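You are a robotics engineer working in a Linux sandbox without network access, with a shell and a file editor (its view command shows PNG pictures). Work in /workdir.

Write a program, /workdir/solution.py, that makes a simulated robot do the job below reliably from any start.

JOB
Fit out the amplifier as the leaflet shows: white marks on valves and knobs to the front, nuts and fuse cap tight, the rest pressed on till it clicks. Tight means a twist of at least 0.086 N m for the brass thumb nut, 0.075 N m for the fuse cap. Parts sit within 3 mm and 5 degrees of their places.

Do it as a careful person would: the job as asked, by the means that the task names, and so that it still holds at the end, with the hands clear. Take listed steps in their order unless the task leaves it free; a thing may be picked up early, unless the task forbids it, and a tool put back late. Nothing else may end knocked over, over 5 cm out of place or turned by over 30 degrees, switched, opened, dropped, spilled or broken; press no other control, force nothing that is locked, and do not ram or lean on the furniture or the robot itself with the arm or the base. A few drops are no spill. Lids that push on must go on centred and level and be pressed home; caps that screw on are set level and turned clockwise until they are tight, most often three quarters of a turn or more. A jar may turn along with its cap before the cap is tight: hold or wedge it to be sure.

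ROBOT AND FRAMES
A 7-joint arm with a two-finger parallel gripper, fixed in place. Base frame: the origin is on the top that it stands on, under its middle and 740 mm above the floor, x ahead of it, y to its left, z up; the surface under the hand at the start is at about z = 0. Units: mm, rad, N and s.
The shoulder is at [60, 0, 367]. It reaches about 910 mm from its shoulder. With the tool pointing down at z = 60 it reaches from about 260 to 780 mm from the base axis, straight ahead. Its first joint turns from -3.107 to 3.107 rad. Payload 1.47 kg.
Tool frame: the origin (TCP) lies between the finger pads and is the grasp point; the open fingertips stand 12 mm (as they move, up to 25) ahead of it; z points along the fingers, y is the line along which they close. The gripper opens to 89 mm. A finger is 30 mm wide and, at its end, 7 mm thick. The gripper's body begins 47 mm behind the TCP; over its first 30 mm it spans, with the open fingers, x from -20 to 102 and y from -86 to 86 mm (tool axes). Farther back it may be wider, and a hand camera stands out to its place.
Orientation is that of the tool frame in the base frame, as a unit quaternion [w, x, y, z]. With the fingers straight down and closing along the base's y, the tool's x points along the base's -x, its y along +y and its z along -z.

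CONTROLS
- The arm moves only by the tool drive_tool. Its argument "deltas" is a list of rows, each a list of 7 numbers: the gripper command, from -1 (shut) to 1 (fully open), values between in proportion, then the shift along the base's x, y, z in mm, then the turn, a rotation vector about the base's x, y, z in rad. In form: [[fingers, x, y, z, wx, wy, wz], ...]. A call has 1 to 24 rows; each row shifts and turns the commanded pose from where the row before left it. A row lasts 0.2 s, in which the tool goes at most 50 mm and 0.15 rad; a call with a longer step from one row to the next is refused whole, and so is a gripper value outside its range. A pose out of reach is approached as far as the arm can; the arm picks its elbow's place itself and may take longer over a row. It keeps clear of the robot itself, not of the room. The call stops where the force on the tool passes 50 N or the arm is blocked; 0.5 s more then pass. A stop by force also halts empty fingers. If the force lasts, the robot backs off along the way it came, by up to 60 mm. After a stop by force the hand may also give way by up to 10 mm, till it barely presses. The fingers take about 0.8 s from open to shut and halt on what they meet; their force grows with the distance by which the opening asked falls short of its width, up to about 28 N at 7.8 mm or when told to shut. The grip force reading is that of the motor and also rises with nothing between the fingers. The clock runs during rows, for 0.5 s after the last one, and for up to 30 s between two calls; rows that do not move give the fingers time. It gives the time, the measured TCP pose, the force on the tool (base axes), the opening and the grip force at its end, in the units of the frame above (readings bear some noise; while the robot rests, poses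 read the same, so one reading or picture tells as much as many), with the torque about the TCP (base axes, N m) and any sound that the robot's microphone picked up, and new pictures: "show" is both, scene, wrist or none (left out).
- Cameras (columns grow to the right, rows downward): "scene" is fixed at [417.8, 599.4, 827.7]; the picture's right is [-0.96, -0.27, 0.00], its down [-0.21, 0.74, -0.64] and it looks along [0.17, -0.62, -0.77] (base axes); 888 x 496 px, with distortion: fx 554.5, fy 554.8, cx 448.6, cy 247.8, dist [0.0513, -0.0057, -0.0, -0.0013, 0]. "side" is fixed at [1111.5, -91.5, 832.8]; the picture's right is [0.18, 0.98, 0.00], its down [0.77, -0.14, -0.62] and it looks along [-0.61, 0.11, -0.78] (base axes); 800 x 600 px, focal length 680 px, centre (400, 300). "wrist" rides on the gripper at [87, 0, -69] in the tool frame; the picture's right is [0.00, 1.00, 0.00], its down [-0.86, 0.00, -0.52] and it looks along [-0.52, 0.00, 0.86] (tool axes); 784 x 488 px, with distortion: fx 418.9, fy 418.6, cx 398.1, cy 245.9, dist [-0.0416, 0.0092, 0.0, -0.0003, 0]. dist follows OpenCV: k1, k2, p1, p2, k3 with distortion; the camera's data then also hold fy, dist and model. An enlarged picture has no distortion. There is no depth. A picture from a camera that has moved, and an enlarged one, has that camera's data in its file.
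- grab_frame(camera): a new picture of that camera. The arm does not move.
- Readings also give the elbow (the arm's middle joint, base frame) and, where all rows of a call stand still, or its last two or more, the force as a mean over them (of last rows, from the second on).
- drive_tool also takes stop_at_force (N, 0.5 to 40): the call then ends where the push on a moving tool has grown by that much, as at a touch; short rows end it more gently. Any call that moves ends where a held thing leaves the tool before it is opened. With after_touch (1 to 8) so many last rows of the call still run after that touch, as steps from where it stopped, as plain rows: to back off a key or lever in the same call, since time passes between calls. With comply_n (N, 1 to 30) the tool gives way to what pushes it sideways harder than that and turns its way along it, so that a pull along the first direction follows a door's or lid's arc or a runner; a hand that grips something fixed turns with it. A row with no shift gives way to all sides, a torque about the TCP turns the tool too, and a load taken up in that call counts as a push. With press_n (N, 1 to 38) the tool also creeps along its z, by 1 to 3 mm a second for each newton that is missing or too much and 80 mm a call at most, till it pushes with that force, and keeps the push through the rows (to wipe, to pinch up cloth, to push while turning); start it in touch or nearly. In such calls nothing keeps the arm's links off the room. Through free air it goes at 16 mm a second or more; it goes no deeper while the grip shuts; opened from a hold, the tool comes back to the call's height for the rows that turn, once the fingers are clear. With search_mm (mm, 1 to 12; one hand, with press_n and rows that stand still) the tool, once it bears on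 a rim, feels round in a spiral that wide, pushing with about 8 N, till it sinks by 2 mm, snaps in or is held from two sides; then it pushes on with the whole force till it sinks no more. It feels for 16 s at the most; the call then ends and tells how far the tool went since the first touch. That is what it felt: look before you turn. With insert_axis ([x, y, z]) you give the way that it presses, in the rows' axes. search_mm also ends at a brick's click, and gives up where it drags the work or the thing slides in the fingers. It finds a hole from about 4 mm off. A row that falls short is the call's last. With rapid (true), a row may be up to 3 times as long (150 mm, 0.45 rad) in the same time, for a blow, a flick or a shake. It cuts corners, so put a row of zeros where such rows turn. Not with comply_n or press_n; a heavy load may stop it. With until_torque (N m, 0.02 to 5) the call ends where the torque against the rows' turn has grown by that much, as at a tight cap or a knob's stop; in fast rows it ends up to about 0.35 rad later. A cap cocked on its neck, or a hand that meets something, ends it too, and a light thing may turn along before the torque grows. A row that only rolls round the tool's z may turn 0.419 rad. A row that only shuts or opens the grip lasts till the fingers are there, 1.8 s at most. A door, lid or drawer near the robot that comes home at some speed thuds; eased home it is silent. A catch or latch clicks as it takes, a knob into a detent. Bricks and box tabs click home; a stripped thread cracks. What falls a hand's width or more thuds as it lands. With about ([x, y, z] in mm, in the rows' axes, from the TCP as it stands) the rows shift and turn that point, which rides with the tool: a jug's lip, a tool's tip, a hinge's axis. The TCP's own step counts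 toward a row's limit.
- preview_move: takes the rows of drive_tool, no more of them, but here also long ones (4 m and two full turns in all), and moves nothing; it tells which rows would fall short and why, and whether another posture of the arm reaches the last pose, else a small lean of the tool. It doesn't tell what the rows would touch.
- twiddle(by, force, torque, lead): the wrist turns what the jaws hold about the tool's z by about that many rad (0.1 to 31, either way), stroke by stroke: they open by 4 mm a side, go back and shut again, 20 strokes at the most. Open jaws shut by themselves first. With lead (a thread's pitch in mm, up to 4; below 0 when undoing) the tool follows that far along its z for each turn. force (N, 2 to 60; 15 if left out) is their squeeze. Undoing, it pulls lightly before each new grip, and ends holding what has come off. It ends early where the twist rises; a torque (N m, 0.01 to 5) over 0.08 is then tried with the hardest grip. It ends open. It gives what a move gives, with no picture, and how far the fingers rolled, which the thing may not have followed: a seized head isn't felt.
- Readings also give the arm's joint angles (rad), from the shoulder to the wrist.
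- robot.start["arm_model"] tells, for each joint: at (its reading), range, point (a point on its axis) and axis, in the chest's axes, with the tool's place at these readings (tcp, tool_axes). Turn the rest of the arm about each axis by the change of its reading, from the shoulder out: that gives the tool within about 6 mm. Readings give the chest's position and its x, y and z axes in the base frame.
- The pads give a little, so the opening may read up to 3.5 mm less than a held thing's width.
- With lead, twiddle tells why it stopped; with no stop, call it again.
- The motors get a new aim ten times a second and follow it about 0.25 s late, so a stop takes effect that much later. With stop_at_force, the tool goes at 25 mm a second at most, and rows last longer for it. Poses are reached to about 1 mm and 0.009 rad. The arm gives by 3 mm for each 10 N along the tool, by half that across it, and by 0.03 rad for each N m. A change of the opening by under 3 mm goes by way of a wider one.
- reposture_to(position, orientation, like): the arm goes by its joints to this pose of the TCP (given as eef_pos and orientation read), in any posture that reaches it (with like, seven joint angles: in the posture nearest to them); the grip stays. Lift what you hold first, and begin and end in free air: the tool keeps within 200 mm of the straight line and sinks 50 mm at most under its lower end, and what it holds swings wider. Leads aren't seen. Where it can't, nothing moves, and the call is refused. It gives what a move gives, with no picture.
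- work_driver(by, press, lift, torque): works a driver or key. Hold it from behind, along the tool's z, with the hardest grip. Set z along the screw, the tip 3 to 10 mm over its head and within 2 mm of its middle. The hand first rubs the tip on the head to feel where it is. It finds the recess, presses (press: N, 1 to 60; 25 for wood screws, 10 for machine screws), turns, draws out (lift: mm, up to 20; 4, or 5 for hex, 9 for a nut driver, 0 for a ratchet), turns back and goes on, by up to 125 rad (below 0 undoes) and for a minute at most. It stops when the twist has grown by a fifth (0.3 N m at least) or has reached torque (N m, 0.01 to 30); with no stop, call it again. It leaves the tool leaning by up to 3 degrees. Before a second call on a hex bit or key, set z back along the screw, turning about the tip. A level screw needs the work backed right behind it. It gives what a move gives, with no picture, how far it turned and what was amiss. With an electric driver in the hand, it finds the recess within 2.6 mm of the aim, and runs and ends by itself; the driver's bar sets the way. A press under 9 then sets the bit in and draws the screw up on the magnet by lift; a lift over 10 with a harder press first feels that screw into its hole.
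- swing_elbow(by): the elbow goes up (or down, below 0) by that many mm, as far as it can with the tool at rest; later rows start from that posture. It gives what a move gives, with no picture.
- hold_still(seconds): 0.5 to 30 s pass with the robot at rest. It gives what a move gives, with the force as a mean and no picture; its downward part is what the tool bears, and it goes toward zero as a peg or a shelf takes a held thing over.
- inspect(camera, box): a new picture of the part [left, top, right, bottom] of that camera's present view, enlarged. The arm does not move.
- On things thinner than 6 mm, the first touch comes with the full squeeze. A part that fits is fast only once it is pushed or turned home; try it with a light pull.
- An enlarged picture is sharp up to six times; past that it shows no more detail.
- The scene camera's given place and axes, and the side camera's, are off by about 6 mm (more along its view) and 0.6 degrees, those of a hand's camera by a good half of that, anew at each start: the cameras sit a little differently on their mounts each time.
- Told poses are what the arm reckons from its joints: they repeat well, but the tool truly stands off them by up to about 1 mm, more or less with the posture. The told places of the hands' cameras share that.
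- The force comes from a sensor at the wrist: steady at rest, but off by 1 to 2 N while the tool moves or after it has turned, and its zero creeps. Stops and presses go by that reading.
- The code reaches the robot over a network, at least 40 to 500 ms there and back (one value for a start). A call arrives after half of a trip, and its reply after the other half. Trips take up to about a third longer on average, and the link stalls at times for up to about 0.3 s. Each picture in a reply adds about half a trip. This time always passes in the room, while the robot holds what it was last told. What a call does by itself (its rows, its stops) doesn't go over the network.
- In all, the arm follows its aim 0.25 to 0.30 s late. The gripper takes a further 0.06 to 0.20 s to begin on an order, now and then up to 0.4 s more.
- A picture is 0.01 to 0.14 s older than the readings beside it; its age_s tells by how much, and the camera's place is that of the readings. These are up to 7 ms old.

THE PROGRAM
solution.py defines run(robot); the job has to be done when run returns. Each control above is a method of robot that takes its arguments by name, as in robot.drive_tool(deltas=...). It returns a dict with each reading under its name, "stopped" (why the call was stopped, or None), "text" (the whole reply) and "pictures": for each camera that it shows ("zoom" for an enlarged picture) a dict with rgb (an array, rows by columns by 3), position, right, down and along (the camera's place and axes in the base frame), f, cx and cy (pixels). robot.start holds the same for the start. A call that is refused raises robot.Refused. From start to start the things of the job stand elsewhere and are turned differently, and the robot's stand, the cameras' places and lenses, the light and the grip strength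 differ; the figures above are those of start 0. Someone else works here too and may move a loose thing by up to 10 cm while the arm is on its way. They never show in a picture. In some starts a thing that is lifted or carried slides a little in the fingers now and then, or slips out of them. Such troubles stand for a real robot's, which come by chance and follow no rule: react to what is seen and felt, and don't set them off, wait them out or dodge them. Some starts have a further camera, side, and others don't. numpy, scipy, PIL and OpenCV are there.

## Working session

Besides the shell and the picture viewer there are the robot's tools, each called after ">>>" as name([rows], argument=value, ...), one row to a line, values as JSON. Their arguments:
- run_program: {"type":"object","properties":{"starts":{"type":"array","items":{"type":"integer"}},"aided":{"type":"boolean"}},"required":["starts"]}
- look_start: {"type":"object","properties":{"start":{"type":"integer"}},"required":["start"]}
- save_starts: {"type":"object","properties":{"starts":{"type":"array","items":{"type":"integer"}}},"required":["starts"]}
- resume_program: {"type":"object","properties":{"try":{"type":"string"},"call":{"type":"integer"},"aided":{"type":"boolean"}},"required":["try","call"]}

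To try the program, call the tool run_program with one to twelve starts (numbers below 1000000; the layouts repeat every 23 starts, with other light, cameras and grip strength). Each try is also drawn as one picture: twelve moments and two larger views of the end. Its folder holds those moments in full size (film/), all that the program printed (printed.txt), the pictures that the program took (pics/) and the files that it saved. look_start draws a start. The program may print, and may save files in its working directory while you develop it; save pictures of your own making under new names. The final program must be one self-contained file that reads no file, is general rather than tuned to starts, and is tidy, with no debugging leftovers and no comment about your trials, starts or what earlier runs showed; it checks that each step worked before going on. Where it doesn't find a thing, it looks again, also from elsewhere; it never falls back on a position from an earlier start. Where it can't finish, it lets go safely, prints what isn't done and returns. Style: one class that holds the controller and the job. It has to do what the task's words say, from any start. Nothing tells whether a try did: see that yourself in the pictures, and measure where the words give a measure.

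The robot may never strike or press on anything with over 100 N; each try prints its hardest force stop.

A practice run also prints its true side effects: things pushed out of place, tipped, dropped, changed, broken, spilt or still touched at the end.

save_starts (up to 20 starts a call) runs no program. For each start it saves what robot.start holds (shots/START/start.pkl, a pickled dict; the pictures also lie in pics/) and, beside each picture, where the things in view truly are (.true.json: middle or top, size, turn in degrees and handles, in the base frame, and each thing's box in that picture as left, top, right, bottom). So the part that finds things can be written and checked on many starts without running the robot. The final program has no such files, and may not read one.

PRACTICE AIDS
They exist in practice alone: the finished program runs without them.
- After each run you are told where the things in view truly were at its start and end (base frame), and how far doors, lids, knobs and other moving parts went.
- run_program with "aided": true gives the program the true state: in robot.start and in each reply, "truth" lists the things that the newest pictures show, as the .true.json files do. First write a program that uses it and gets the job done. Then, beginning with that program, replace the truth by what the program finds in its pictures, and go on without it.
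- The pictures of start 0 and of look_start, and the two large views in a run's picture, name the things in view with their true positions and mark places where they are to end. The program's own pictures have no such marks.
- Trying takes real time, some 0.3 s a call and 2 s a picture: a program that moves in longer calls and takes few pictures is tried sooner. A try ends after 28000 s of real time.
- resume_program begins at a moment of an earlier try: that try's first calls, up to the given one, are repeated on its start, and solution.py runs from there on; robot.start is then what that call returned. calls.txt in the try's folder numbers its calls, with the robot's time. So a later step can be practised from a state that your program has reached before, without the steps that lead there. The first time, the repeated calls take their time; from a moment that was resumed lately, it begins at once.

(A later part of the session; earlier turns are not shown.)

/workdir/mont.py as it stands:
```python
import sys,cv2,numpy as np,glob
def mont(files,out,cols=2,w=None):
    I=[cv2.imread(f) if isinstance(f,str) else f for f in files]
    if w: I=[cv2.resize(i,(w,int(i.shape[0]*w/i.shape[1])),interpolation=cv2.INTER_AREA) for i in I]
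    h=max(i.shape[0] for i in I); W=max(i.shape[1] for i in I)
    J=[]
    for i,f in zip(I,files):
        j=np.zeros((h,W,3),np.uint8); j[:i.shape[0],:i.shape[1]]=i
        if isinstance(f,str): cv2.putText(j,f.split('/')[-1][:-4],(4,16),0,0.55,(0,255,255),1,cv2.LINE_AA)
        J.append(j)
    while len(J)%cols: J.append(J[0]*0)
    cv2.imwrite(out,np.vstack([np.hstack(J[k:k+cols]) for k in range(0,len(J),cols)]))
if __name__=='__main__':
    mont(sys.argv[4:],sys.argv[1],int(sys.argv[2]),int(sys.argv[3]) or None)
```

>>> run_program(starts=[1,2,3,4,5,6,18,22], aided=true)

```text
start 1: the program ran to its end; ended at 745 s after 426 calls; force stops 0; side effects: none; picture: runs/018_start1/film.png
truly, at the start (base frame, mm): transformer cover middle [583.0, -215.0, 36.0], turned 138.0 degrees; long fuse middle [711.0, -74.0, 28.0], turned 135.0 degrees; brass thumb nut middle [640.0, -279.0, 19.0], turned 135.0 degrees; blue can capacitor middle [297.0, 64.0, 36.0], turned 135.0 degrees; small valve middle [636.0, -148.0, 53.0], turned 170.0 degrees; large valve middle [687.0, -199.0, 64.0], turned 114.0 degrees; valve guard middle [750.0, -254.0, 50.0], turned 135.0 degrees; brass thumb nut middle [679.0, -318.0, 19.0], turned 135.0 degrees; blue can capacitor middle [244.0, 117.0, 36.0], turned 135.0 degrees; small valve middle [368.0, 120.0, 53.0], turned 85.0 degrees; large valve middle [317.0, 171.0, 64.0], turned 165.0 degrees; valve guard middle [262.0, 233.0, 50.0], turned 135.0 degrees; fuse cap middle [757.0, -120.0, 24.0], turned 135.0 degrees; red lamp lens middle [803.0, -166.0, 20.0], turned 135.0 degrees; large volume knob middle [435.0, 202.0, 22.0], turned 175.0 degrees; small input knob middle [382.0, 255.0, 21.0], turned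 110.0 degrees
truly, at the end (base frame, mm): transformer cover middle [457.0, -59.0, 86.0], turned 135.0 degrees; long fuse middle [711.0, -74.0, 28.0], turned 135.0 degrees; brass thumb nut middle [472.0, -75.0, 116.0], turned -141.0 degrees; blue can capacitor middle [520.0, -123.0, 86.0], turned 135.0 degrees; small valve middle [522.0, -37.0, 103.0], turned 135.0 degrees; large valve middle [687.0, -199.0, 64.0], turned 114.0 degrees; valve guard middle [750.0, -254.0, 50.0], turned 135.0 degrees; brass thumb nut middle [441.0, -44.0, 116.0], turned -149.0 degrees; blue can capacitor middle [393.0, 5.0, 86.0], turned 105.0 degrees; small valve middle [479.0, 7.0, 103.0], turned 136.0 degrees; large valve middle [317.0, 171.0, 64.0], turned 165.0 degrees; valve guard middle [262.0, 233.0, 50.0], turned 135.0 degrees; fuse cap middle [757.0, -120.0, 24.0], turned 135.0 degrees; red lamp lens middle [803.0, -166.0, 20.0], turned 135.0 degrees; large volume knob middle [435.0, 202.0, 22.0], turned 175.0 degrees; small input knob middle [382.0, 255.0, 21.0], turned 110.0 degrees
loat64(-1.0),) fc(-255,-107 0.79) le(-320,-107 0.78) lk(200,-107 0.78) lv(-262,-2 0.76) gu(-345,-7 0.73) gu(345,-7 0.69) fu(-190,-107 0.68) lv(262,-2 0.68) sk(275,-107 0.62)
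real 962 wall 23 fitted 7

start 2: the program ran to its end; ended at 713 s after 423 calls; force stops 0; side effects: none; picture: runs/018_start2/film.png
truly, at the start (base frame, mm): transformer cover middle [583.0, -215.0, 36.0], turned 138.0 degrees; long fuse middle [711.0, -74.0, 28.0], turned 135.0 degrees; brass thumb nut middle [640.0, -279.0, 19.0], turned 135.0 degrees; blue can capacitor middle [297.0, 64.0, 36.0], turned 135.0 degrees; small valve middle [636.0, -148.0, 53.0], turned 170.0 degrees; large valve middle [687.0, -199.0, 64.0], turned 114.0 degrees; valve guard middle [750.0, -254.0, 50.0], turned 135.0 degrees; brass thumb nut middle [679.0, -318.0, 19.0], turned 135.0 degrees; blue can capacitor middle [244.0, 117.0, 36.0], turned 135.0 degrees; small valve middle [368.0, 120.0, 53.0], turned 85.0 degrees; large valve middle [317.0, 171.0, 64.0], turned 165.0 degrees; valve guard middle [262.0, 233.0, 50.0], turned 135.0 degrees; fuse cap middle [757.0, -120.0, 24.0], turned 135.0 degrees; red lamp lens middle [803.0, -166.0, 20.0], turned 135.0 degrees; large volume knob middle [435.0, 202.0, 22.0], turned 175.0 degrees; small input knob middle [382.0, 255.0, 21.0], turned 110.0 degrees
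truly, at the end (base frame, mm): transformer cover middle [457.0, -59.0, 86.0], turned 135.0 degrees; long fuse middle [711.0, -74.0, 28.0], turned 135.0 degrees; brass thumb nut middle [472.0, -75.0, 116.0], turned -140.0 degrees; blue can capacitor middle [520.0, -123.0, 86.0], turned 135.0 degrees; small valve middle [523.0, -37.0, 103.0], turned 135.0 degrees; large valve middle [687.0, -199.0, 64.0], turned 114.0 degrees; valve guard middle [750.0, -254.0, 50.0], turned 135.0 degrees; brass thumb nut middle [441.0, -44.0, 116.0], turned -148.0 degrees; blue can capacitor middle [393.0, 4.0, 86.0], turned 105.0 degrees; small valve middle [479.0, 6.0, 103.0], turned 136.0 degrees; large valve middle [317.0, 171.0, 64.0], turned 165.0 degrees; valve guard middle [262.0, 233.0, 50.0], turned 135.0 degrees; fuse cap middle [757.0, -120.0, 24.0], turned 135.0 degrees; red lamp lens middle [803.0, -166.0, 20.0], turned 135.0 degrees; large volume knob middle [435.0, 202.0, 22.0], turned 175.0 degrees; small input knob middle [382.0, 255.0, 21.0], turned 110.0 degrees
loat64(-1.0),) le(-319,-107 0.79) lk(200,-107 0.79) fc(-254,-107 0.78) lv(-262,-2 0.76) gu(-344,-7 0.71) gu(345,-7 0.70) lv(262,-2 0.68) fu(-190,-107 0.67) sk(275,-107 0.65)
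real 919 wall 45 fitted 7

start 3: the program ran to its end; ended at 583 s after 397 calls; force stops 0; side effects: none; picture: runs/018_start3/film.png
truly, at the start (base frame, mm): transformer cover middle [583.0, -215.0, 36.0], turned 138.0 degrees; long fuse middle [711.0, -74.0, 28.0], turned 135.0 degrees; brass thumb nut middle [640.0, -279.0, 19.0], turned 135.0 degrees; blue can capacitor middle [297.0, 64.0, 36.0], turned 135.0 degrees; small valve middle [636.0, -148.0, 53.0], turned 170.0 degrees; large valve middle [687.0, -199.0, 64.0], turned 114.0 degrees; valve guard middle [750.0, -254.0, 50.0], turned 135.0 degrees; brass thumb nut middle [679.0, -318.0, 19.0], turned 135.0 degrees; blue can capacitor middle [244.0, 117.0, 36.0], turned 135.0 degrees; small valve middle [368.0, 120.0, 53.0], turned 85.0 degrees; large valve middle [317.0, 171.0, 64.0], turned 165.0 degrees; valve guard middle [262.0, 233.0, 50.0], turned 135.0 degrees; fuse cap middle [757.0, -120.0, 24.0], turned 135.0 degrees; red lamp lens middle [803.0, -166.0, 20.0], turned 135.0 degrees; large volume knob middle [435.0, 202.0, 22.0], turned 175.0 degrees; small input knob middle [382.0, 255.0, 21.0], turned 110.0 degrees
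truly, at the end (base frame, mm): transformer cover middle [457.0, -59.0, 86.0], turned 135.0 degrees; long fuse middle [711.0, -74.0, 28.0], turned 135.0 degrees; brass thumb nut middle [472.0, -75.0, 116.0], turned -144.0 degrees; blue can capacitor middle [521.0, -123.0, 86.0], turned 135.0 degrees; small valve middle [523.0, -37.0, 103.0], turned 134.0 degrees; large valve middle [687.0, -199.0, 64.0], turned 114.0 degrees; valve guard middle [750.0, -254.0, 50.0], turned 135.0 degrees; brass thumb nut middle [441.0, -44.0, 116.0], turned -150.0 degrees; blue can capacitor middle [393.0, 4.0, 86.0], turned 105.0 degrees; small valve middle [479.0, 7.0, 103.0], turned 135.0 degrees; large valve middle [317.0, 171.0, 64.0], turned 165.0 degrees; valve guard middle [262.0, 233.0, 50.0], turned 135.0 degrees; fuse cap middle [757.0, -120.0, 24.0], turned 135.0 degrees; red lamp lens middle [803.0, -166.0, 20.0], turned 135.0 degrees; large volume knob middle [435.0, 202.0, 22.0], turned 175.0 degrees; small input knob middle [382.0, 255.0, 21.0], turned 110.0 degrees
loat64(-1.0),) fc(-255,-106 0.79) le(-320,-106 0.78) lk(200,-107 0.76) lv(-262,-2 0.74) gu(-345,-7 0.71) gu(345,-7 0.69) lv(262,-2 0.68) fu(-190,-107 0.66) sk(275,-107 0.61)
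real 805 wall 29 fitted 7

start 4: the program ran to its end; ended at 552 s after 300 calls; force stops 0; side effects: none; picture: runs/018_start4/film.png
truly, at the start (base frame, mm): transformer cover middle [583.0, -215.0, 36.0], turned 138.0 degrees; long fuse middle [711.0, -74.0, 28.0], turned 135.0 degrees; brass thumb nut middle [640.0, -279.0, 19.0], turned 135.0 degrees; blue can capacitor middle [297.0, 64.0, 36.0], turned 135.0 degrees; small valve middle [636.0, -148.0, 53.0], turned 170.0 degrees; large valve middle [687.0, -199.0, 64.0], turned 114.0 degrees; valve guard middle [750.0, -254.0, 50.0], turned 135.0 degrees; brass thumb nut middle [679.0, -318.0, 19.0], turned 135.0 degrees; blue can capacitor middle [244.0, 117.0, 36.0], turned 135.0 degrees; small valve middle [368.0, 120.0, 53.0], turned 85.0 degrees; large valve middle [317.0, 171.0, 64.0], turned 165.0 degrees; valve guard middle [262.0, 233.0, 50.0], turned 135.0 degrees; fuse cap middle [757.0, -120.0, 24.0], turned 135.0 degrees; red lamp lens middle [803.0, -166.0, 20.0], turned 135.0 degrees; large volume knob middle [435.0, 202.0, 22.0], turned 175.0 degrees; small input knob middle [382.0, 255.0, 21.0], turned 110.0 degrees
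truly, at the end (base frame, mm): transformer cover middle [458.0, -59.0, 86.0], turned 135.0 degrees; long fuse middle [711.0, -74.0, 28.0], turned 135.0 degrees; brass thumb nut middle [494.0, -114.0, 71.0], turned -106.0 degrees; blue can capacitor middle [297.0, 64.0, 36.0], turned 135.0 degrees; small valve middle [636.0, -148.0, 53.0], turned 170.0 degrees; large valve middle [687.0, -199.0, 64.0], turned 114.0 degrees; valve guard middle [750.0, -254.0, 50.0], turned 135.0 degrees; brass thumb nut middle [472.0, -75.0, 116.0], turned -155.0 degrees; blue can capacitor middle [244.0, 117.0, 36.0], turned 135.0 degrees; small valve middle [368.0, 120.0, 53.0], turned 85.0 degrees; large valve middle [317.0, 171.0, 64.0], turned 165.0 degrees; valve guard middle [262.0, 233.0, 50.0], turned 135.0 degrees; fuse cap middle [757.0, -120.0, 24.0], turned 135.0 degrees; red lamp lens middle [803.0, -166.0, 20.0], turned 135.0 degrees; large volume knob middle [435.0, 202.0, 22.0], turned 175.0 degrees; small input knob middle [382.0, 255.0, 21.0], turned 110.0 degrees
 cap(200,87 0.80) fc(-255,-108 0.77) lk(200,-108 0.76) lv(-262,-2 0.70) gu(345,-8 0.70) lv(262,-3 0.67) fu(-190,-108 0.65) sk(275,-107 0.62) sv(-190,-2 0.59) sv(190,-3 0.57)
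real 793 wall 31 fitted 2

start 5: the program ran to its end; ended at 589 s after 439 calls; force stops 0; side effects: none; picture: runs/018_start5/film.png
truly, at the start (base frame, mm): transformer cover middle [583.0, -215.0, 36.0], turned 138.0 degrees; long fuse middle [711.0, -74.0, 28.0], turned 135.0 degrees; brass thumb nut middle [640.0, -279.0, 19.0], turned 135.0 degrees; blue can capacitor middle [297.0, 64.0, 36.0], turned 135.0 degrees; small valve middle [636.0, -148.0, 53.0], turned 170.0 degrees; large valve middle [687.0, -199.0, 64.0], turned 114.0 degrees; valve guard middle [750.0, -254.0, 50.0], turned 135.0 degrees; brass thumb nut middle [679.0, -318.0, 19.0], turned 135.0 degrees; blue can capacitor middle [244.0, 117.0, 36.0], turned 135.0 degrees; small valve middle [368.0, 120.0, 53.0], turned 85.0 degrees; large valve middle [317.0, 171.0, 64.0], turned 165.0 degrees; valve guard middle [262.0, 233.0, 50.0], turned 135.0 degrees; fuse cap middle [757.0, -120.0, 24.0], turned 135.0 degrees; red lamp lens middle [803.0, -166.0, 20.0], turned 135.0 degrees; large volume knob middle [435.0, 202.0, 22.0], turned 175.0 degrees; small input knob middle [382.0, 255.0, 21.0], turned 110.0 degrees
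truly, at the end (base frame, mm): transformer cover middle [458.0, -59.0, 86.0], turned 135.0 degrees; long fuse middle [711.0, -74.0, 28.0], turned 135.0 degrees; brass thumb nut middle [472.0, -75.0, 116.0], turned -148.0 degrees; blue can capacitor middle [520.0, -123.0, 86.0], turned 135.0 degrees; small valve middle [523.0, -37.0, 103.0], turned 135.0 degrees; large valve middle [687.0, -199.0, 64.0], turned 114.0 degrees; valve guard middle [750.0, -254.0, 50.0], turned 135.0 degrees; brass thumb nut middle [441.0, -44.0, 116.0], turned -153.0 degrees; blue can capacitor middle [393.0, 4.0, 86.0], turned 105.0 degrees; small valve middle [479.0, 6.0, 103.0], turned 135.0 degrees; large valve middle [317.0, 171.0, 64.0], turned 165.0 degrees; valve guard middle [262.0, 233.0, 50.0], turned 135.0 degrees; fuse cap middle [757.0, -120.0, 24.0], turned 135.0 degrees; red lamp lens middle [803.0, -166.0, 20.0], turned 135.0 degrees; large volume knob middle [435.0, 202.0, 22.0], turned 175.0 degrees; small input knob middle [382.0, 255.0, 21.0], turned 110.0 degrees
loat64(-1.0),) le(-319,-108 0.76) lk(201,-107 0.74) fc(-255,-108 0.73) gu(-345,-8 0.71) lv(-262,-3 0.69) gu(346,-7 0.69) fu(-190,-108 0.65) lv(263,-1 0.63) sk(275,-107 0.60)
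real 875 wall 21 fitted 7

start 6: the program ran to its end; ended at 708 s after 429 calls; force stops 0; side effects: none; picture: runs/018_start6/film.png
truly, at the start (base frame, mm): transformer cover middle [583.0, -215.0, 36.0], turned 138.0 degrees; long fuse middle [711.0, -74.0, 28.0], turned 135.0 degrees; brass thumb nut middle [640.0, -279.0, 19.0], turned 135.0 degrees; blue can capacitor middle [297.0, 64.0, 36.0], turned 135.0 degrees; small valve middle [636.0, -148.0, 53.0], turned 170.0 degrees; large valve middle [687.0, -199.0, 64.0], turned 114.0 degrees; valve guard middle [750.0, -254.0, 50.0], turned 135.0 degrees; brass thumb nut middle [679.0, -318.0, 19.0], turned 135.0 degrees; blue can capacitor middle [244.0, 117.0, 36.0], turned 135.0 degrees; small valve middle [368.0, 120.0, 53.0], turned 85.0 degrees; large valve middle [317.0, 171.0, 64.0], turned 165.0 degrees; valve guard middle [262.0, 233.0, 50.0], turned 135.0 degrees; fuse cap middle [757.0, -120.0, 24.0], turned 135.0 degrees; red lamp lens middle [803.0, -166.0, 20.0], turned 135.0 degrees; large volume knob middle [435.0, 202.0, 22.0], turned 175.0 degrees; small input knob middle [382.0, 255.0, 21.0], turned 110.0 degrees
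truly, at the end (base frame, mm): transformer cover middle [457.0, -59.0, 86.0], turned 135.0 degrees; long fuse middle [711.0, -74.0, 28.0], turned 135.0 degrees; brass thumb nut middle [472.0, -75.0, 116.0], turned -139.0 degrees; blue can capacitor middle [521.0, -123.0, 86.0], turned 135.0 degrees; small valve middle [636.0, -148.0, 53.0], turned 170.0 degrees; large valve middle [687.0, -199.0, 64.0], turned 114.0 degrees; valve guard middle [750.0, -254.0, 50.0], turned 135.0 degrees; brass thumb nut middle [441.0, -44.0, 116.0], turned -149.0 degrees; blue can capacitor middle [393.0, 4.0, 86.0], turned 105.0 degrees; small valve middle [523.0, -37.0, 103.0], turned 135.0 degrees; large valve middle [317.0, 171.0, 64.0], turned 165.0 degrees; valve guard middle [262.0, 233.0, 50.0], turned 135.0 degrees; fuse cap middle [757.0, -120.0, 24.0], turned 135.0 degrees; red lamp lens middle [803.0, -166.0, 20.0], turned 135.0 degrees; large volume knob middle [435.0, 202.0, 22.0], turned 175.0 degrees; small input knob middle [382.0, 255.0, 21.0], turned 110.0 degrees
loat64(-1.0),) gu(-345,-7 0.82) le(-320,-107 0.80) lk(200,-107 0.76) fc(-255,-107 0.70) gu(345,-7 0.69) lv(-262,-2 0.68) fu(-190,-107 0.66) lv(262,-2 0.62) sk(275,-107 0.57)
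real 977 wall 72 fitted 6

start 18: the program ran to its end; ended at 625 s after 380 calls; force stops 0; side effects: none; picture: runs/018_start18/film.png
truly, at the start (base frame, mm): transformer cover middle [583.0, -215.0, 36.0], turned 138.0 degrees; long fuse middle [711.0, -74.0, 28.0], turned 135.0 degrees; brass thumb nut middle [640.0, -279.0, 19.0], turned 135.0 degrees; blue can capacitor middle [297.0, 64.0, 36.0], turned 135.0 degrees; small valve middle [636.0, -148.0, 53.0], turned 170.0 degrees; large valve middle [687.0, -199.0, 64.0], turned 114.0 degrees; valve guard middle [750.0, -254.0, 50.0], turned 135.0 degrees; brass thumb nut middle [679.0, -318.0, 19.0], turned 135.0 degrees; blue can capacitor middle [244.0, 117.0, 36.0], turned 135.0 degrees; small valve middle [368.0, 120.0, 53.0], turned 85.0 degrees; large valve middle [317.0, 171.0, 64.0], turned 165.0 degrees; valve guard middle [262.0, 233.0, 50.0], turned 135.0 degrees; fuse cap middle [757.0, -120.0, 24.0], turned 135.0 degrees; red lamp lens middle [803.0, -166.0, 20.0], turned 135.0 degrees; large volume knob middle [435.0, 202.0, 22.0], turned 175.0 degrees; small input knob middle [382.0, 255.0, 21.0], turned 110.0 degrees
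truly, at the end (base frame, mm): transformer cover middle [457.0, -59.0, 86.0], turned 135.0 degrees; long fuse middle [711.0, -74.0, 28.0], turned 135.0 degrees; brass thumb nut middle [472.0, -75.0, 116.0], turned -146.0 degrees; blue can capacitor middle [520.0, -123.0, 86.0], turned 135.0 degrees; small valve middle [522.0, -37.0, 103.0], turned 135.0 degrees; large valve middle [687.0, -199.0, 64.0], turned 114.0 degrees; valve guard middle [750.0, -254.0, 50.0], turned 135.0 degrees; brass thumb nut middle [441.0, -44.0, 116.0], turned -146.0 degrees; blue can capacitor middle [393.0, 5.0, 86.0], turned 105.0 degrees; small valve middle [479.0, 7.0, 103.0], turned 135.0 degrees; large valve middle [317.0, 171.0, 64.0], turned 165.0 degrees; valve guard middle [262.0, 233.0, 50.0], turned 135.0 degrees; fuse cap middle [757.0, -120.0, 24.0], turned 135.0 degrees; red lamp lens middle [803.0, -166.0, 20.0], turned 135.0 degrees; large volume knob middle [435.0, 202.0, 22.0], turned 175.0 degrees; small input knob middle [382.0, 255.0, 21.0], turned 110.0 degrees
oat64(-1.0),) le(-320,-107 0.78) fc(-255,-107 0.77) lk(200,-107 0.75) lv(-262,-2 0.73) gu(-345,-7 0.71) gu(345,-7 0.70) lv(262,-2 0.66) fu(-190,-107 0.65) sk(275,-107 0.62)
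real 821 wall 101 fitted 7

start 22: the program ran to its end; ended at 621 s after 377 calls; force stops 0; side effects: none; picture: runs/018_start22/film.png
truly, at the start (base frame, mm): transformer cover middle [583.0, -215.0, 36.0], turned 138.0 degrees; long fuse middle [711.0, -74.0, 28.0], turned 135.0 degrees; brass thumb nut middle [640.0, -279.0, 19.0], turned 135.0 degrees; blue can capacitor middle [297.0, 64.0, 36.0], turned 135.0 degrees; small valve middle [636.0, -148.0, 53.0], turned 170.0 degrees; large valve middle [687.0, -199.0, 64.0], turned 114.0 degrees; valve guard middle [750.0, -254.0, 50.0], turned 135.0 degrees; brass thumb nut middle [679.0, -318.0, 19.0], turned 135.0 degrees; blue can capacitor middle [244.0, 117.0, 36.0], turned 135.0 degrees; small valve middle [368.0, 120.0, 53.0], turned 85.0 degrees; large valve middle [317.0, 171.0, 64.0], turned 165.0 degrees; valve guard middle [262.0, 233.0, 50.0], turned 135.0 degrees; fuse cap middle [757.0, -120.0, 24.0], turned 135.0 degrees; red lamp lens middle [803.0, -166.0, 20.0], turned 135.0 degrees; large volume knob middle [435.0, 202.0, 22.0], turned 175.0 degrees; small input knob middle [382.0, 255.0, 21.0], turned 110.0 degrees
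truly, at the end (base frame, mm): transformer cover middle [457.0, -59.0, 86.0], turned 135.0 degrees; long fuse middle [711.0, -74.0, 28.0], turned 135.0 degrees; brass thumb nut middle [472.0, -75.0, 116.0], turned -134.0 degrees; blue can capacitor middle [297.0, 64.0, 36.0], turned 135.0 degrees; small valve middle [636.0, -148.0, 53.0], turned 170.0 degrees; large valve middle [687.0, -199.0, 64.0], turned 114.0 degrees; valve guard middle [750.0, -254.0, 50.0], turned 135.0 degrees; brass thumb nut middle [441.0, -44.0, 116.0], turned -142.0 degrees; blue can capacitor middle [244.0, 117.0, 36.0], turned 135.0 degrees; small valve middle [368.0, 120.0, 53.0], turned 85.0 degrees; large valve middle [317.0, 171.0, 64.0], turned 165.0 degrees; valve guard middle [262.0, 233.0, 50.0], turned 135.0 degrees; fuse cap middle [757.0, -120.0, 24.0], turned 135.0 degrees; red lamp lens middle [803.0, -166.0, 20.0], turned 135.0 degrees; large volume knob middle [435.0, 202.0, 22.0], turned 175.0 degrees; small input knob middle [382.0, 255.0, 21.0], turned 110.0 degrees
 cap(200,87 0.80) lk(200,-108 0.77) fc(-255,-108 0.76) lv(-262,-3 0.72) gu(345,-8 0.70) lv(263,-3 0.66) fu(-190,-108 0.65) sk(276,-108 0.60) sv(190,-3 0.57) sv(-190,-3 0.55)
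real 904 wall 98 fitted 2
```

```bash
cd /workdir && tail -n 32 runs/018_start1/log.txt | cut -c1-230; for s in 2 3 5 18; do echo == $s; grep -v -E "^   (hold|lower|grasp|pressed)|seat|survey|tighten|BA|snap" runs/018_start$s/log.txt | cut -c1-200; done
```

```text
      # 309 t 550.8 heard: snap
   pressed [ 0.62  0.17 -0.17] [0.0, -0.7, 0.2]
[312 t554]   seat (array([-0.01,  0.27,  0.35]), 0.0, np.float32(0.87874484), np.float32(0.8751021)) ([393.0, 5.0, 86.0], 105.0)
[312 t554] == small valve [-31.   0.   0.]
   grasp [-190.08   -2.11  -50.  ] turn 35.0 yaw 96 lean 0 cost 6
   hold [-0.41  0.38 62.75] tilt [-72.65  -0.19  -0.14] op 27.2 fit 0.7742448 true-est [-0.32 -0.37 -0.75] yaw 0.1
   hold [ 0.06 -0.35 62.75] tilt [-73.17   0.    -0.22] op 27.2 fit 0.74848545 true-est [ 0.12  0.36 -0.55] yaw -0.4
   lower 1.3 xy [-0.03  0.02] [-0.1, 0.4, 0.8]
      # 346 t 613.2 heard: snap
   pressed [-0.43  0.32  0.06] [-0.8, 0.6, -1.0]
[349 t617]   seat (array([ 0.17, -0.01,  0.33]), np.float64(-0.0073477152956790345), np.float32(0.8071084), np.float32(0.6606105)) ([522.0, -37.0, 103.0], 135.0)
[349 t617] == small valve [31. -0.  0.]
   grasp [189.85  -1.95 -50.  ] turn -50.1 yaw -5 lean 0 cost 14
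   hold [ 0.26  0.01 63.08] tilt [-90.23  -0.24  -0.06] op 28.4 fit 0.762197 true-est [ 0.23  0.27 -0.88] yaw -0.2
   hold [-0.41  0.02 63.  ] tilt [-89.88  -0.22  -0.02] op 28.4 fit 0.7971086 true-est [ 0.48 -0.24 -1.49] yaw 0.6
      # 378 t 665.9 heard: snap
   lower 0.2 xy [-0.37 -0.4 ] [0.5, -0.2, -1.5]
   pressed [-0.37 -0.4   0.21] [0.5, -0.2, -1.5]
[381 t670]   seat (array([ 0.1 , -0.05,  0.52]), np.float64(0.008264554723733416), np.float32(0.76369834), np.float32(0.6314657)) ([479.0, 7.0, 103.0], 136.0)
[381 t670] == large valve [-90.   0.   0.]
   grasp [-262.03   -2.01  -50.  ] turn -20.5 yaw -27 lean 0 cost 10
the large valve is no longer where it was
[396 t693] survey (np.float64(-1.0),) fc(-255,-107 0.79) le(-320,-107 0.79) lk(200,-107 0.78) lv(-262,-2 0.77) gu(-345,-7 0.73) fu(-190,-107 0.69) gu(345,-7 0.69) lv(262,-2 0.68) sk(275,-107 0.62)
[396 t693] == large valve [-90.   0.   0.]
   grasp [-262.07   -1.96  -50.  ] turn -20.4 yaw -27 lean 0 cost 10
the large valve is no longer where it was
[411 t719] survey (np.float64(-1.0),) fc(-255,-107 0.79) le(-320,-107 0.79) lk(200,-107 0.78) lv(-262,-2 0.75) gu(-345,-7 0.73) gu(345,-7 0.69) lv(262,-2 0.68) fu(-190,-107 0.67) sk(275,-107 0.62)
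[411 t719] == large valve [-90.   0.   0.]
   grasp [-261.87   -2.04  -50.  ] turn -20.1 yaw -27 lean 0 cost 10
the large valve is no longer where it was
[426 t745] survey (np.float64(-1.0),) fc(-255,-107 0.79) le(-320,-107 0.78) lk(200,-107 0.78) lv(-262,-2 0.76) gu(-345,-7 0.73) gu(345,-7 0.69) fu(-190,-107 0.68) lv(262,-2 0.68) sk(275,-107 0.62)
real 962 wall 23 fitted 7
== 2
      # 15 t 23.2 out of reach, approached as far as the arm can: row 1
[21 t31] cal [2.1  2.27 4.38] [0.12 0.07 0.12] [500.49 -15.51  61.63] 45.01
[33 t60] == transformer cover [ 0. 62.  0.]
      # 44 t 86.0 out of reach, approached as far as the arm can: row 1
[55 t106] == brass thumb nut [-22.  62.  47.]
[155 t274] == brass thumb nut [22. 62. 47.]
[273 t467] == capacitor [-90.  62.   0.]
[296 t503] == capacitor [90. 62.  0.]
      # 317 t 542.2 the tool went since the first touch: [0.3, -0.6, -3.4]
      # 317 t 542.2 stopped in row 2: it sank and bears again, or is held from two sides; the commanded pose is now the measured one
[322 t550] == small valve [-31.  -0.   0.]
[348 t590] == small valve [31.  0.  0.]
[378 t640] == large valve [-90.  -0.   0.]
the large valve is no longer where it was
[393 t662] == large valve [-90.  -0.   0.]
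the large valve is no longer where it was
[408 t687] == large valve [-90.  -0.   0.]
the large valve is no longer where it was
real 919 wall 45 fitted 7
== 3
[20 t26] cal [-1.64 -1.51  3.2 ] [-0.14 -0.18  0.22] [500.25 -14.96  61.03] 45.11
      # 23 t 32.0 out of reach, approached as far as the arm can: row 1
[33 t56] == transformer cover [-0. 62.  0.]
[61 t102] == brass thumb nut [-22.  62.  47.]
[155 t239] == brass thumb nut [22. 62. 47.]
[235 t365] == capacitor [-90.  62.   0.]
[256 t393] == capacitor [90. 62.  0.]
[280 t424] == small valve [-31.   0.   0.]
[318 t477] == small valve [31. -0.  0.]
[351 t521] == large valve [-90.  -0.   0.]
the large valve is no longer where it was
[367 t542] == large valve [-90.  -0.   0.]
the large valve is no longer where it was
[382 t562] == large valve [-90.  -0.   0.]
the large valve is no longer where it was
real 805 wall 29 fitted 7
== 5
[20 t23] cal [-4.24 -0.97 -2.21] [ 0.21  0.17 -0.08] [501.33 -16.43  61.35] 44.84
      # 23 t 27.4 out of reach, approached as far as the arm can: row 1
[33 t48] == transformer cover [ 0. 62.  0.]
[60 t89] == brass thumb nut [-22.  62.  47.]
[173 t240] == brass thumb nut [22. 62. 47.]
[280 t388] == capacitor [-90.  62.   0.]
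[305 t417] == capacitor [90. 62.  0.]
[329 t445] == small valve [-31.  -0.   0.]
[364 t492] == small valve [31. -0.  0.]
[394 t530] == large valve [-90.  -0.   0.]
the large valve is no longer where it was
[409 t547] == large valve [-90.  -0.   0.]
the large valve is no longer where it was
[424 t568] == large valve [-90.  -0.   0.]
the large valve is no longer where it was
real 875 wall 21 fitted 7
== 18
      # 17 t 23.7 out of reach, approached as far as the arm can: row 1
      # 20 t 27.2 out of reach, approached as far as the arm can: row 1
[22 t31] cal [0.76 1.29 5.17] [ 0.02 -0.04 -0.25] [500.62 -15.22  61.43] 44.95
[34 t57] == transformer cover [ 0. 62.  0.]
      # 48 t 83.5 out of reach, approached as far as the arm can: row 1
[63 t106] == brass thumb nut [-22.  62.  47.]
[155 t256] == brass thumb nut [22. 62. 47.]
[227 t388] == capacitor [-90.  62.   0.]
[249 t421] == capacitor [90. 62.  0.]
[270 t453] == small valve [-31.   0.   0.]
[305 t510] == small valve [31. -0.  0.]
[335 t555] == large valve [-90.  -0.   0.]
the large valve is no longer where it was
[350 t576] == large valve [-90.  -0.   0.]
the large valve is no longer where it was
[365 t601] == large valve [-90.  -0.   0.]
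the large valve is no longer where it was
real 821 wall 101 fitted 7
```

```bash
cd /workdir && for s in 4 22 6; do echo == $s; tail -n 28 runs/018_start$s/log.txt | cut -c1-250; done
```

```text
== 4
   grasp [-200.41   83.35  -50.  ] turn 3.1 yaw 48 lean 0 cost 20
   hold [-0.45 -0.1  43.43] tilt [-89.76  -0.15   0.2 ] op 70.0 fit 0.7242112 true-est [ 1.16 -0.72 -1.33] yaw 0.1
   hold [ 0.03 -0.35 43.49] tilt [-89.74   0.48   0.17] op 70.0 fit 0.6568719 true-est [ 0.37 -0.4  -0.9 ] yaw -0.0
   lower -0.1 xy [ 0.21 -0.44] [-0.6, 0.3, 0.6]
[60 t100]   seat (array([ 0.39, -0.48, -0.39]), 0.0, np.float32(0.5827451), np.float32(0.47071272)) ([458.0, -59.0, 86.0], 135.0)
[60 t100] == brass thumb nut [-22.  62.  47.]
   grasp [-285.03   88.62  -50.  ] turn 0.0 yaw 25 lean 0 cost 14
   hold [-0.21  0.4  29.3 ] tilt [-110.2    -0.09   -0.01] op 17.2 fit 0.7912406 true-est [ 0.6  -0.34 -0.8 ] yaw -0.0
the brass thumb nut slipped out of the fingers
   !! ELSEWHERE [76 t127] ['scan'] {'name': 'brass thumb nut', 'centre': [494.0, -114.0, 71.0], 'yaw': -106.0, 'tilt': 90, 'foot_top_z': [58.0, 83.0]} [-64.86  74.47   9.98]
[104 t185] survey (np.float64(-1.0),) nut(-341,88 0.85) gu(-345,-7 0.82) le(-320,-107 0.80) cap(200,87 0.80) cap(275,87 0.79) fc(-255,-108 0.77) lk(200,-108 0.76) lv(-262,-2 0.71) gu(345,-8 0.70) lv(262,-2 0.67) fu(-190,-108 0.65) sk(275,-107 0.61) s
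[104 t185] == brass thumb nut [-22.  62.  47.]
   grasp [-340.01   88.44  -50.  ] turn 0.0 yaw 45 lean 0 cost 14
   hold [ 0.19  0.07 29.94] tilt [-89.99  -0.06  -0.11] op 18.0 fit 0.8374916 true-est [ 0.49 -0.   -0.64] yaw -0.0
   hold [ 0.42 -0.11 29.92] tilt [-89.99  -0.12  -0.11] op 18.0 fit 0.8497852 true-est [ 0.47  0.25 -1.92] yaw -0.1
   lower 4.8 xy [ 0.05 -0.43] [0.2, 0.2, 0.5]
[201 t351]   tighten True 0.16
[204 t354]   seat (array([0.  , 0.06, 0.49]), 0.0, np.float32(0.84045434), np.float32(0.53377897)) ([472.0, -75.0, 116.0], -155.0)
[204 t354] == brass thumb nut [22. 62. 47.]
no brass thumb nut was found
[236 t419] survey (np.float64(-1.0),) gu(-346,-7 0.82) le(-321,-107 0.81) cap(200,87 0.80) cap(275,87 0.79) fc(-256,-108 0.77) lk(200,-108 0.76) lv(-263,-3 0.72) gu(345,-8 0.70) lv(262,-3 0.67) fu(-190,-108 0.65) sk(275,-107 0.62) sv(-191,-3 0.59) sv
[236 t419] == brass thumb nut [22. 62. 47.]
no brass thumb nut was found
[268 t485] survey (np.float64(-1.0),) gu(-345,-7 0.81) le(-321,-107 0.81) cap(275,87 0.80) cap(200,87 0.80) fc(-255,-108 0.77) lk(200,-108 0.76) lv(-263,-3 0.72) gu(345,-8 0.70) lv(262,-3 0.67) fu(-190,-108 0.65) sk(275,-107 0.62) sv(-191,-2 0.58) sv
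[268 t485] == brass thumb nut [22. 62. 47.]
no brass thumb nut was found
[300 t551] survey (np.float64(-1.0),) gu(-346,-7 0.82) le(-321,-107 0.81) cap(275,87 0.80) cap(200,87 0.80) fc(-255,-108 0.77) lk(200,-108 0.76) lv(-262,-2 0.70) gu(345,-8 0.70) lv(262,-3 0.67) fu(-190,-108 0.65) sk(275,-107 0.62) sv(-190,-2 0.59) sv
real 793 wall 31 fitted 2
== 22
   hold [-0.46  0.71 43.76] tilt [-89.81  -0.41   0.04] op 70.0 fit 0.6153856 true-est [ 0.75 -1.17  0.05] yaw 0.2
   lower 40.5 xy [-0.29 -0.11] [-0.4, -0.6, -1.2]
[55 t86]   seat (array([0.18, 0.11, 0.13]), 0.0, np.float32(0.7489647), np.float32(0.5881706)) ([457.0, -59.0, 86.0], 135.0)
[55 t86] == brass thumb nut [-22.  62.  47.]
   grasp [-285.47   88.81  -50.  ] turn 0.0 yaw 25 lean 0 cost 14
   hold [-0.27  0.41 29.25] tilt [-110.13   -0.11   -0.06] op 17.2 fit 0.85146177 true-est [ 0.25 -1.49  0.25] yaw 0.0
   hold [-0.13  0.32 29.17] tilt [-110.13   -0.52   -0.06] op 17.2 fit 0.8375822 true-est [ 1.56 -0.47 -0.96] yaw -0.2
   lower 4.9 xy [ 0.47 -0.49] [0.1, -0.8, 0.8]
[94 t140]   tighten False 0.01
[151 t234]   tighten True 0.15
[154 t236]   seat (array([0.14, 0.11, 0.98]), 0.0, np.float32(0.9006811), np.float32(0.56961787)) ([472.0, -75.0, 116.0], -134.0)
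[154 t236] == brass thumb nut [22. 62. 47.]
   grasp [-340.46   88.93  -50.  ] turn 0.0 yaw 45 lean 0 cost 12
   hold [-0.55  0.53 29.81] tilt [-90.18  -0.71   0.22] op 18.2 fit 0.87061393 true-est [ 1.45 -1.56 -0.01] yaw 0.0
   hold [-0.17  0.42 29.79] tilt [-90.18  -1.09   0.2 ] op 18.2 fit 0.8688451 true-est [ 1.48 -1.03 -0.98] yaw -0.0
   lower 4.7 xy [ 0.71 -0.22] [0.4, 0.0, 0.1]
[223 t340]   tighten False 0.01
[253 t383]   tighten False -0.01
the brass thumb nut does not get tight
   !! ELSEWHERE [285 t440] ['scan'] {'name': 'brass thumb nut', 'centre': [441.0, -44.0, 116.0], 'yaw': -142.0, 'tilt': 0, 'foot_top_z': [109.0, 123.0]} [22.68 62.72 54.17]
[313 t493] survey (np.float64(1.0),) gu(-345,-7 0.83) le(-320,-108 0.81) cap(275,87 0.80) cap(200,87 0.80) lk(200,-108 0.77) fc(-256,-108 0.77) lv(-263,-2 0.73) gu(346,-7 0.69) lv(262,-2 0.66) fu(-190,-108 0.64) sk(275,-108 0.60) sv(190,-3 0.57) sv(-
[313 t493] == brass thumb nut [22. 62. 47.]
no brass thumb nut was found
[345 t558] survey (np.float64(-1.0),) gu(-345,-7 0.83) le(-320,-108 0.80) cap(275,87 0.80) cap(200,87 0.80) lk(200,-108 0.77) fc(-255,-108 0.76) lv(-262,-3 0.72) gu(346,-7 0.70) lv(262,-2 0.66) fu(-190,-108 0.65) sk(275,-108 0.60) sv(190,-3 0.57) sv(
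[345 t558] == brass thumb nut [22. 62. 47.]
no brass thumb nut was found
[377 t621] survey (np.float64(-1.0),) gu(-345,-7 0.83) le(-320,-108 0.81) cap(275,87 0.80) cap(200,87 0.80) lk(200,-108 0.77) fc(-255,-108 0.76) lv(-262,-3 0.72) gu(345,-8 0.70) lv(263,-3 0.66) fu(-190,-108 0.65) sk(276,-108 0.60) sv(190,-3 0.57) sv(
real 904 wall 98 fitted 2
== 6
   pressed [ 0.21  0.46 -0.07] [-0.6, 0.5, -0.3]
[273 t452]   seat (array([0.2 , 0.1 , 0.03]), 0.0, np.float32(0.82548344), np.float32(0.82628095)) ([521.0, -123.0, 86.0], 135.0)
[273 t452] == capacitor [90. 62.  0.]
   grasp [275.13  87.82 -50.  ] turn 0.0 yaw 75 lean 0 cost 2
   hold [ 0.34 -0.02 46.93] tilt [-59.87   0.4    0.07] op 29.7 fit 0.7679975 true-est [-0.08 -0.17 -1.14] yaw -0.0
   hold [ 0.09 -0.72 47.  ] tilt [-59.87   0.18   0.04] op 29.7 fit 0.82906 true-est [-0.25  0.2  -0.5 ] yaw -0.3
   lower 6.2 xy [-0.37  0.66] [0.2, 0.0, -2.2]
      # 294 t 478.9 heard: snap
   pressed [-0.33  0.53 -0.32] [-1.3, 0.0, 0.5]
[297 t482]   seat (array([0.24, 0.08, 0.28]), 0.0, np.float32(0.84961593), np.float32(0.8410962)) ([393.0, 4.0, 86.0], 105.0)
[297 t482] == small valve [-31.  -0.   0.]
   grasp [190.02  -2.06 -50.  ] turn -50.1 yaw -5 lean 0 cost 3
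   hold [-0.42 -0.06 61.92] tilt [-90.17  -0.44   0.08] op 28.3 fit 0.70717865 true-est [ 0.06 -0.28 -0.42] yaw -0.6
   hold [-0.73 -0.38 61.92] tilt [-90.19  -0.37   0.03] op 28.3 fit 0.72150075 true-est [-0.33  0.5  -0.73] yaw 0.1
      # 330 t 523.7 heard: snap
   lower 0.2 xy [-0.31 -0.28] [0.6, 0.0, -1.3]
   pressed [-0.31 -0.28  0.15] [0.6, 0.0, -1.3]
[333 t527]   seat (array([0.2 , 0.01, 0.9 ]), np.float64(0.002927680729117373), np.float32(0.74520504), np.float32(0.675074)) ([523.0, -37.0, 103.0], 135.0)
[333 t527] == small valve [31.  0.  0.]
no small valve was found
[365 t585] survey (np.float64(-1.0),) gu(-345,-7 0.83) le(-320,-106 0.81) lk(200,-108 0.75) fc(-255,-106 0.72) gu(345,-7 0.69) lv(-262,-2 0.68) fu(-190,-106 0.66) lv(262,-2 0.62) sk(275,-107 0.56)
[365 t585] == small valve [31.  0.  0.]
no small valve was found
[397 t646] survey (np.float64(-1.0),) gu(-345,-7 0.83) le(-320,-106 0.80) lk(200,-107 0.76) fc(-255,-106 0.72) gu(345,-7 0.69) lv(-262,-2 0.69) fu(-190,-107 0.66) lv(262,-2 0.62) sk(275,-107 0.57)
[397 t646] == small valve [31.  0.  0.]
no small valve was found
[429 t707] survey (np.float64(-1.0),) gu(-345,-7 0.82) le(-320,-107 0.80) lk(200,-107 0.76) fc(-255,-107 0.70) gu(345,-7 0.69) lv(-262,-2 0.68) fu(-190,-107 0.66) lv(262,-2 0.62) sk(275,-107 0.57)
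real 977 wall 72 fitted 6
```

```bash
cd /workdir && cat lib.py data.py; ls runs/018_start1/*.pkl | tail -22; ls runs/018_start1 | grep -v pkl; cat t13.py
```

```text
from data import *
def pose_of(c): return np.array(c['p']),Rot.from_quat(np.roll(c['q'],-1))
def open_pic(n):
    c=load(n); f=Fitter(R0); f.camera_error=c['error']; f.origin=c['origin']; f.frame=c['frame']; f.mount=c['mount']; return c,f,f.view_of(c)
def pics(run,pat): return sorted(glob.glob(f'runs/{run}/{pat}.pkl'))
def sheet(names,out='view/a.png',cols=3,w=520):
    ims=[]
    for n in names:
        im=load(n)['rgb'][:,:,::-1].copy(); im=cv2.resize(im,(w,int(w*im.shape[0]/im.shape[1])),interpolation=cv2.INTER_AREA); cv2.putText(im,n[5:-4],(4,16),0,.5,(0,255,255),1,cv2.LINE_AA); ims.append(im)
    mont(ims,out,cols)
from rig import *
from mont import mont
import glob,json
class R0: start=pickle.load(open('shots/0/start.pkl','rb')); Refused=Exception
NOM=dict(cov=[(-200,90,3)],nut=[(-285,95,0),(-340,95,0)],cap=[(200,95,0),(275,95,0)],sv=[(-190,5,35),(190,5,-50)],lv=[(-262,5,-21),(262,5,30)],gu=[(-345,0,0),(345,0,0)],fu=[(-190,-100,0)],fc=[(-255,-100,0)],le=[(-320,-100,0)],lk=[(200,-100,40)],sk=[(275,-100,-25)])
KIND={v:k for k in LEAFLET for n,v in SHORT.items() if n==k.name}
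def calibrated(run,pat='*_cal.pkl',fix=True):
    f=Fitter(R0); S=[]
    for n in sorted(glob.glob(f'runs/{run}/{pat}')):
        c=load(n); f.origin=np.array([500.4,-15.2,61.]); f.frame=spin(np.radians(135)); f.mount=c.get('mount'); S+=f.sight_sockets(f.view_of(c))
    def misses(v):
        return np.r_[np.array([on_plane(f.remount(w,v[:6]),p,v[8]+SOCKET_TOP)-v[6:9]-f.frame.apply([x,0,0]) for w,x,p in S])[:,:2].ravel(),v[:3]*.05,v[3:6]*30]
    r=least_squares(misses,np.r_[np.zeros(6),f.origin],x_scale="jac",loss="soft_l1",f_scale=.2); print("res",np.sort(abs(r.fun))[-4:]); f.camera_error=r.x[:6]; f.origin=r.x[6:]
    return f
def nominal(f,k,i):
    x,y,a=NOM[k][i]; return Record(kind=KIND[k],origin=f.on_chassis([x,y-7,-50]),turn=spin(np.radians(135+a)))
def overlay(v,shape,origin,turn,im=None,col=(0,0,255),r=20):
    im=v.rgb[:,:,::-1].copy() if im is None else im
    for u in project(v,outline(shape,v.position,origin,turn)[0]): cv2.circle(im,(int(u[0]*16),int(u[1]*16)),r,col,-1,cv2.LINE_AA,4)
    return im
def crop(v,im,part,size=480,m=8):
    k=part.kind; rr=k.radius+k.half[0]+m; u=project(v,np.array([part.origin+rr*level(a)+z*UP for a in np.arange(8)*np.pi/4 for z in(0,k.height)]))
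    c=(u.min(0)+u.max(0))/2; h=(u.max(0)-u.min(0)).max()/2; s=size/2/h
    return lambda P:(project(v,P)-c)*s+size/2, cv2.warpAffine(im,np.array([[s,0,size/2-s*c[0]],[0,s,size/2-s*c[1]]]),(size,size),flags=cv2.INTER_CUBIC)
def shown(v,part,shape=None,size=480):
    pr,im=crop(v,v.rgb[:,:,::-1].copy(),part,size)
    for u in pr(outline(shape or part.kind,v.position,part.origin,part.turn)[0]): cv2.circle(im,(int(u[0]*16),int(u[1]*16)),18,(0,255,255),-1,cv2.LINE_AA,4)
    return im
runs/018_start1/056_sv_sight.pkl
runs/018_start1/057_sv_measure_hold.pkl
runs/018_start1/058_sv_measure_hold.pkl
runs/018_start1/059_sv_check_seat.pkl
runs/018_start1/060_lv_sight.pkl
runs/018_start1/061_lv_sight.pkl
runs/018_start1/062_lv_sight.pkl
runs/018_start1/063_lv_scan.pkl
runs/018_start1/064_lv_scan.pkl
runs/018_start1/065_lv_scan.pkl
runs/018_start1/066_lv_sight.pkl
runs/018_start1/067_lv_sight.pkl
runs/018_start1/068_lv_sight.pkl
runs/018_start1/069_lv_scan.pkl
runs/018_start1/070_lv_scan.pkl
runs/018_start1/071_lv_scan.pkl
runs/018_start1/072_lv_sight.pkl
runs/018_start1/073_lv_sight.pkl
runs/018_start1/074_lv_sight.pkl
runs/018_start1/075_lv_scan.pkl
runs/018_start1/076_lv_scan.pkl
runs/018_start1/077_lv_scan.pkl
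calls.txt
film
film.png
log.txt
pics
printed.txt
solution.py
trace.txt
from data import *
import time,sys
for s in (1,3,8):
    f=calibrated(f'014_start{s}')
    for side in (-1,1):
        N=sorted(glob.glob(f'runs/014_start{s}/*survey{"-" if side<0 else ""}[0-9]*.pkl'))
        V=[f.view_of(load(n)) for n in N]; t0=time.time()
        D=[digest(v,f.on_chassis([side*260,0,-50])) for v in V]
        T=np.array([[x,y,-50] for x in range(-520,521,40) for y in range(-520,521,40)]); X,Y,_=f.frame.inv().apply(T).T
        tiles=f.origin+T[(side*X>0)&(side*X<470)&(abs(Y+15)<200)&((abs(X)>115)|(abs(Y-8)>80))]
        C=[c for k in LEAFLET for c in spot_parts(k,V,D,tiles)]
        C.sort(key=lambda c:-c.score); print(s,side,time.time()-t0,len(C)); keep=[]
        for c in C:
            if c.score<.42: break
            if any(c.kind is q.kind and np.linalg.norm(c.origin-q.origin)<3 for q in keep): continue
            keep.append(c); l=f.frame.inv().apply(c.origin-f.origin); k=SHORT[c.kind.name]
            e=min(np.linalg.norm((nominal(f,k,i).origin-c.origin)[:2]) for i in range(len(NOM[k])))
            print('   ',k,l,'%.2f'%c.score,'OK %.1f'%e if e<3 else 'false',round(np.degrees(wrap(c.turn.as_rotvec()[2]-np.radians(135)))) if k in('cov','lk','sk') else '')
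```

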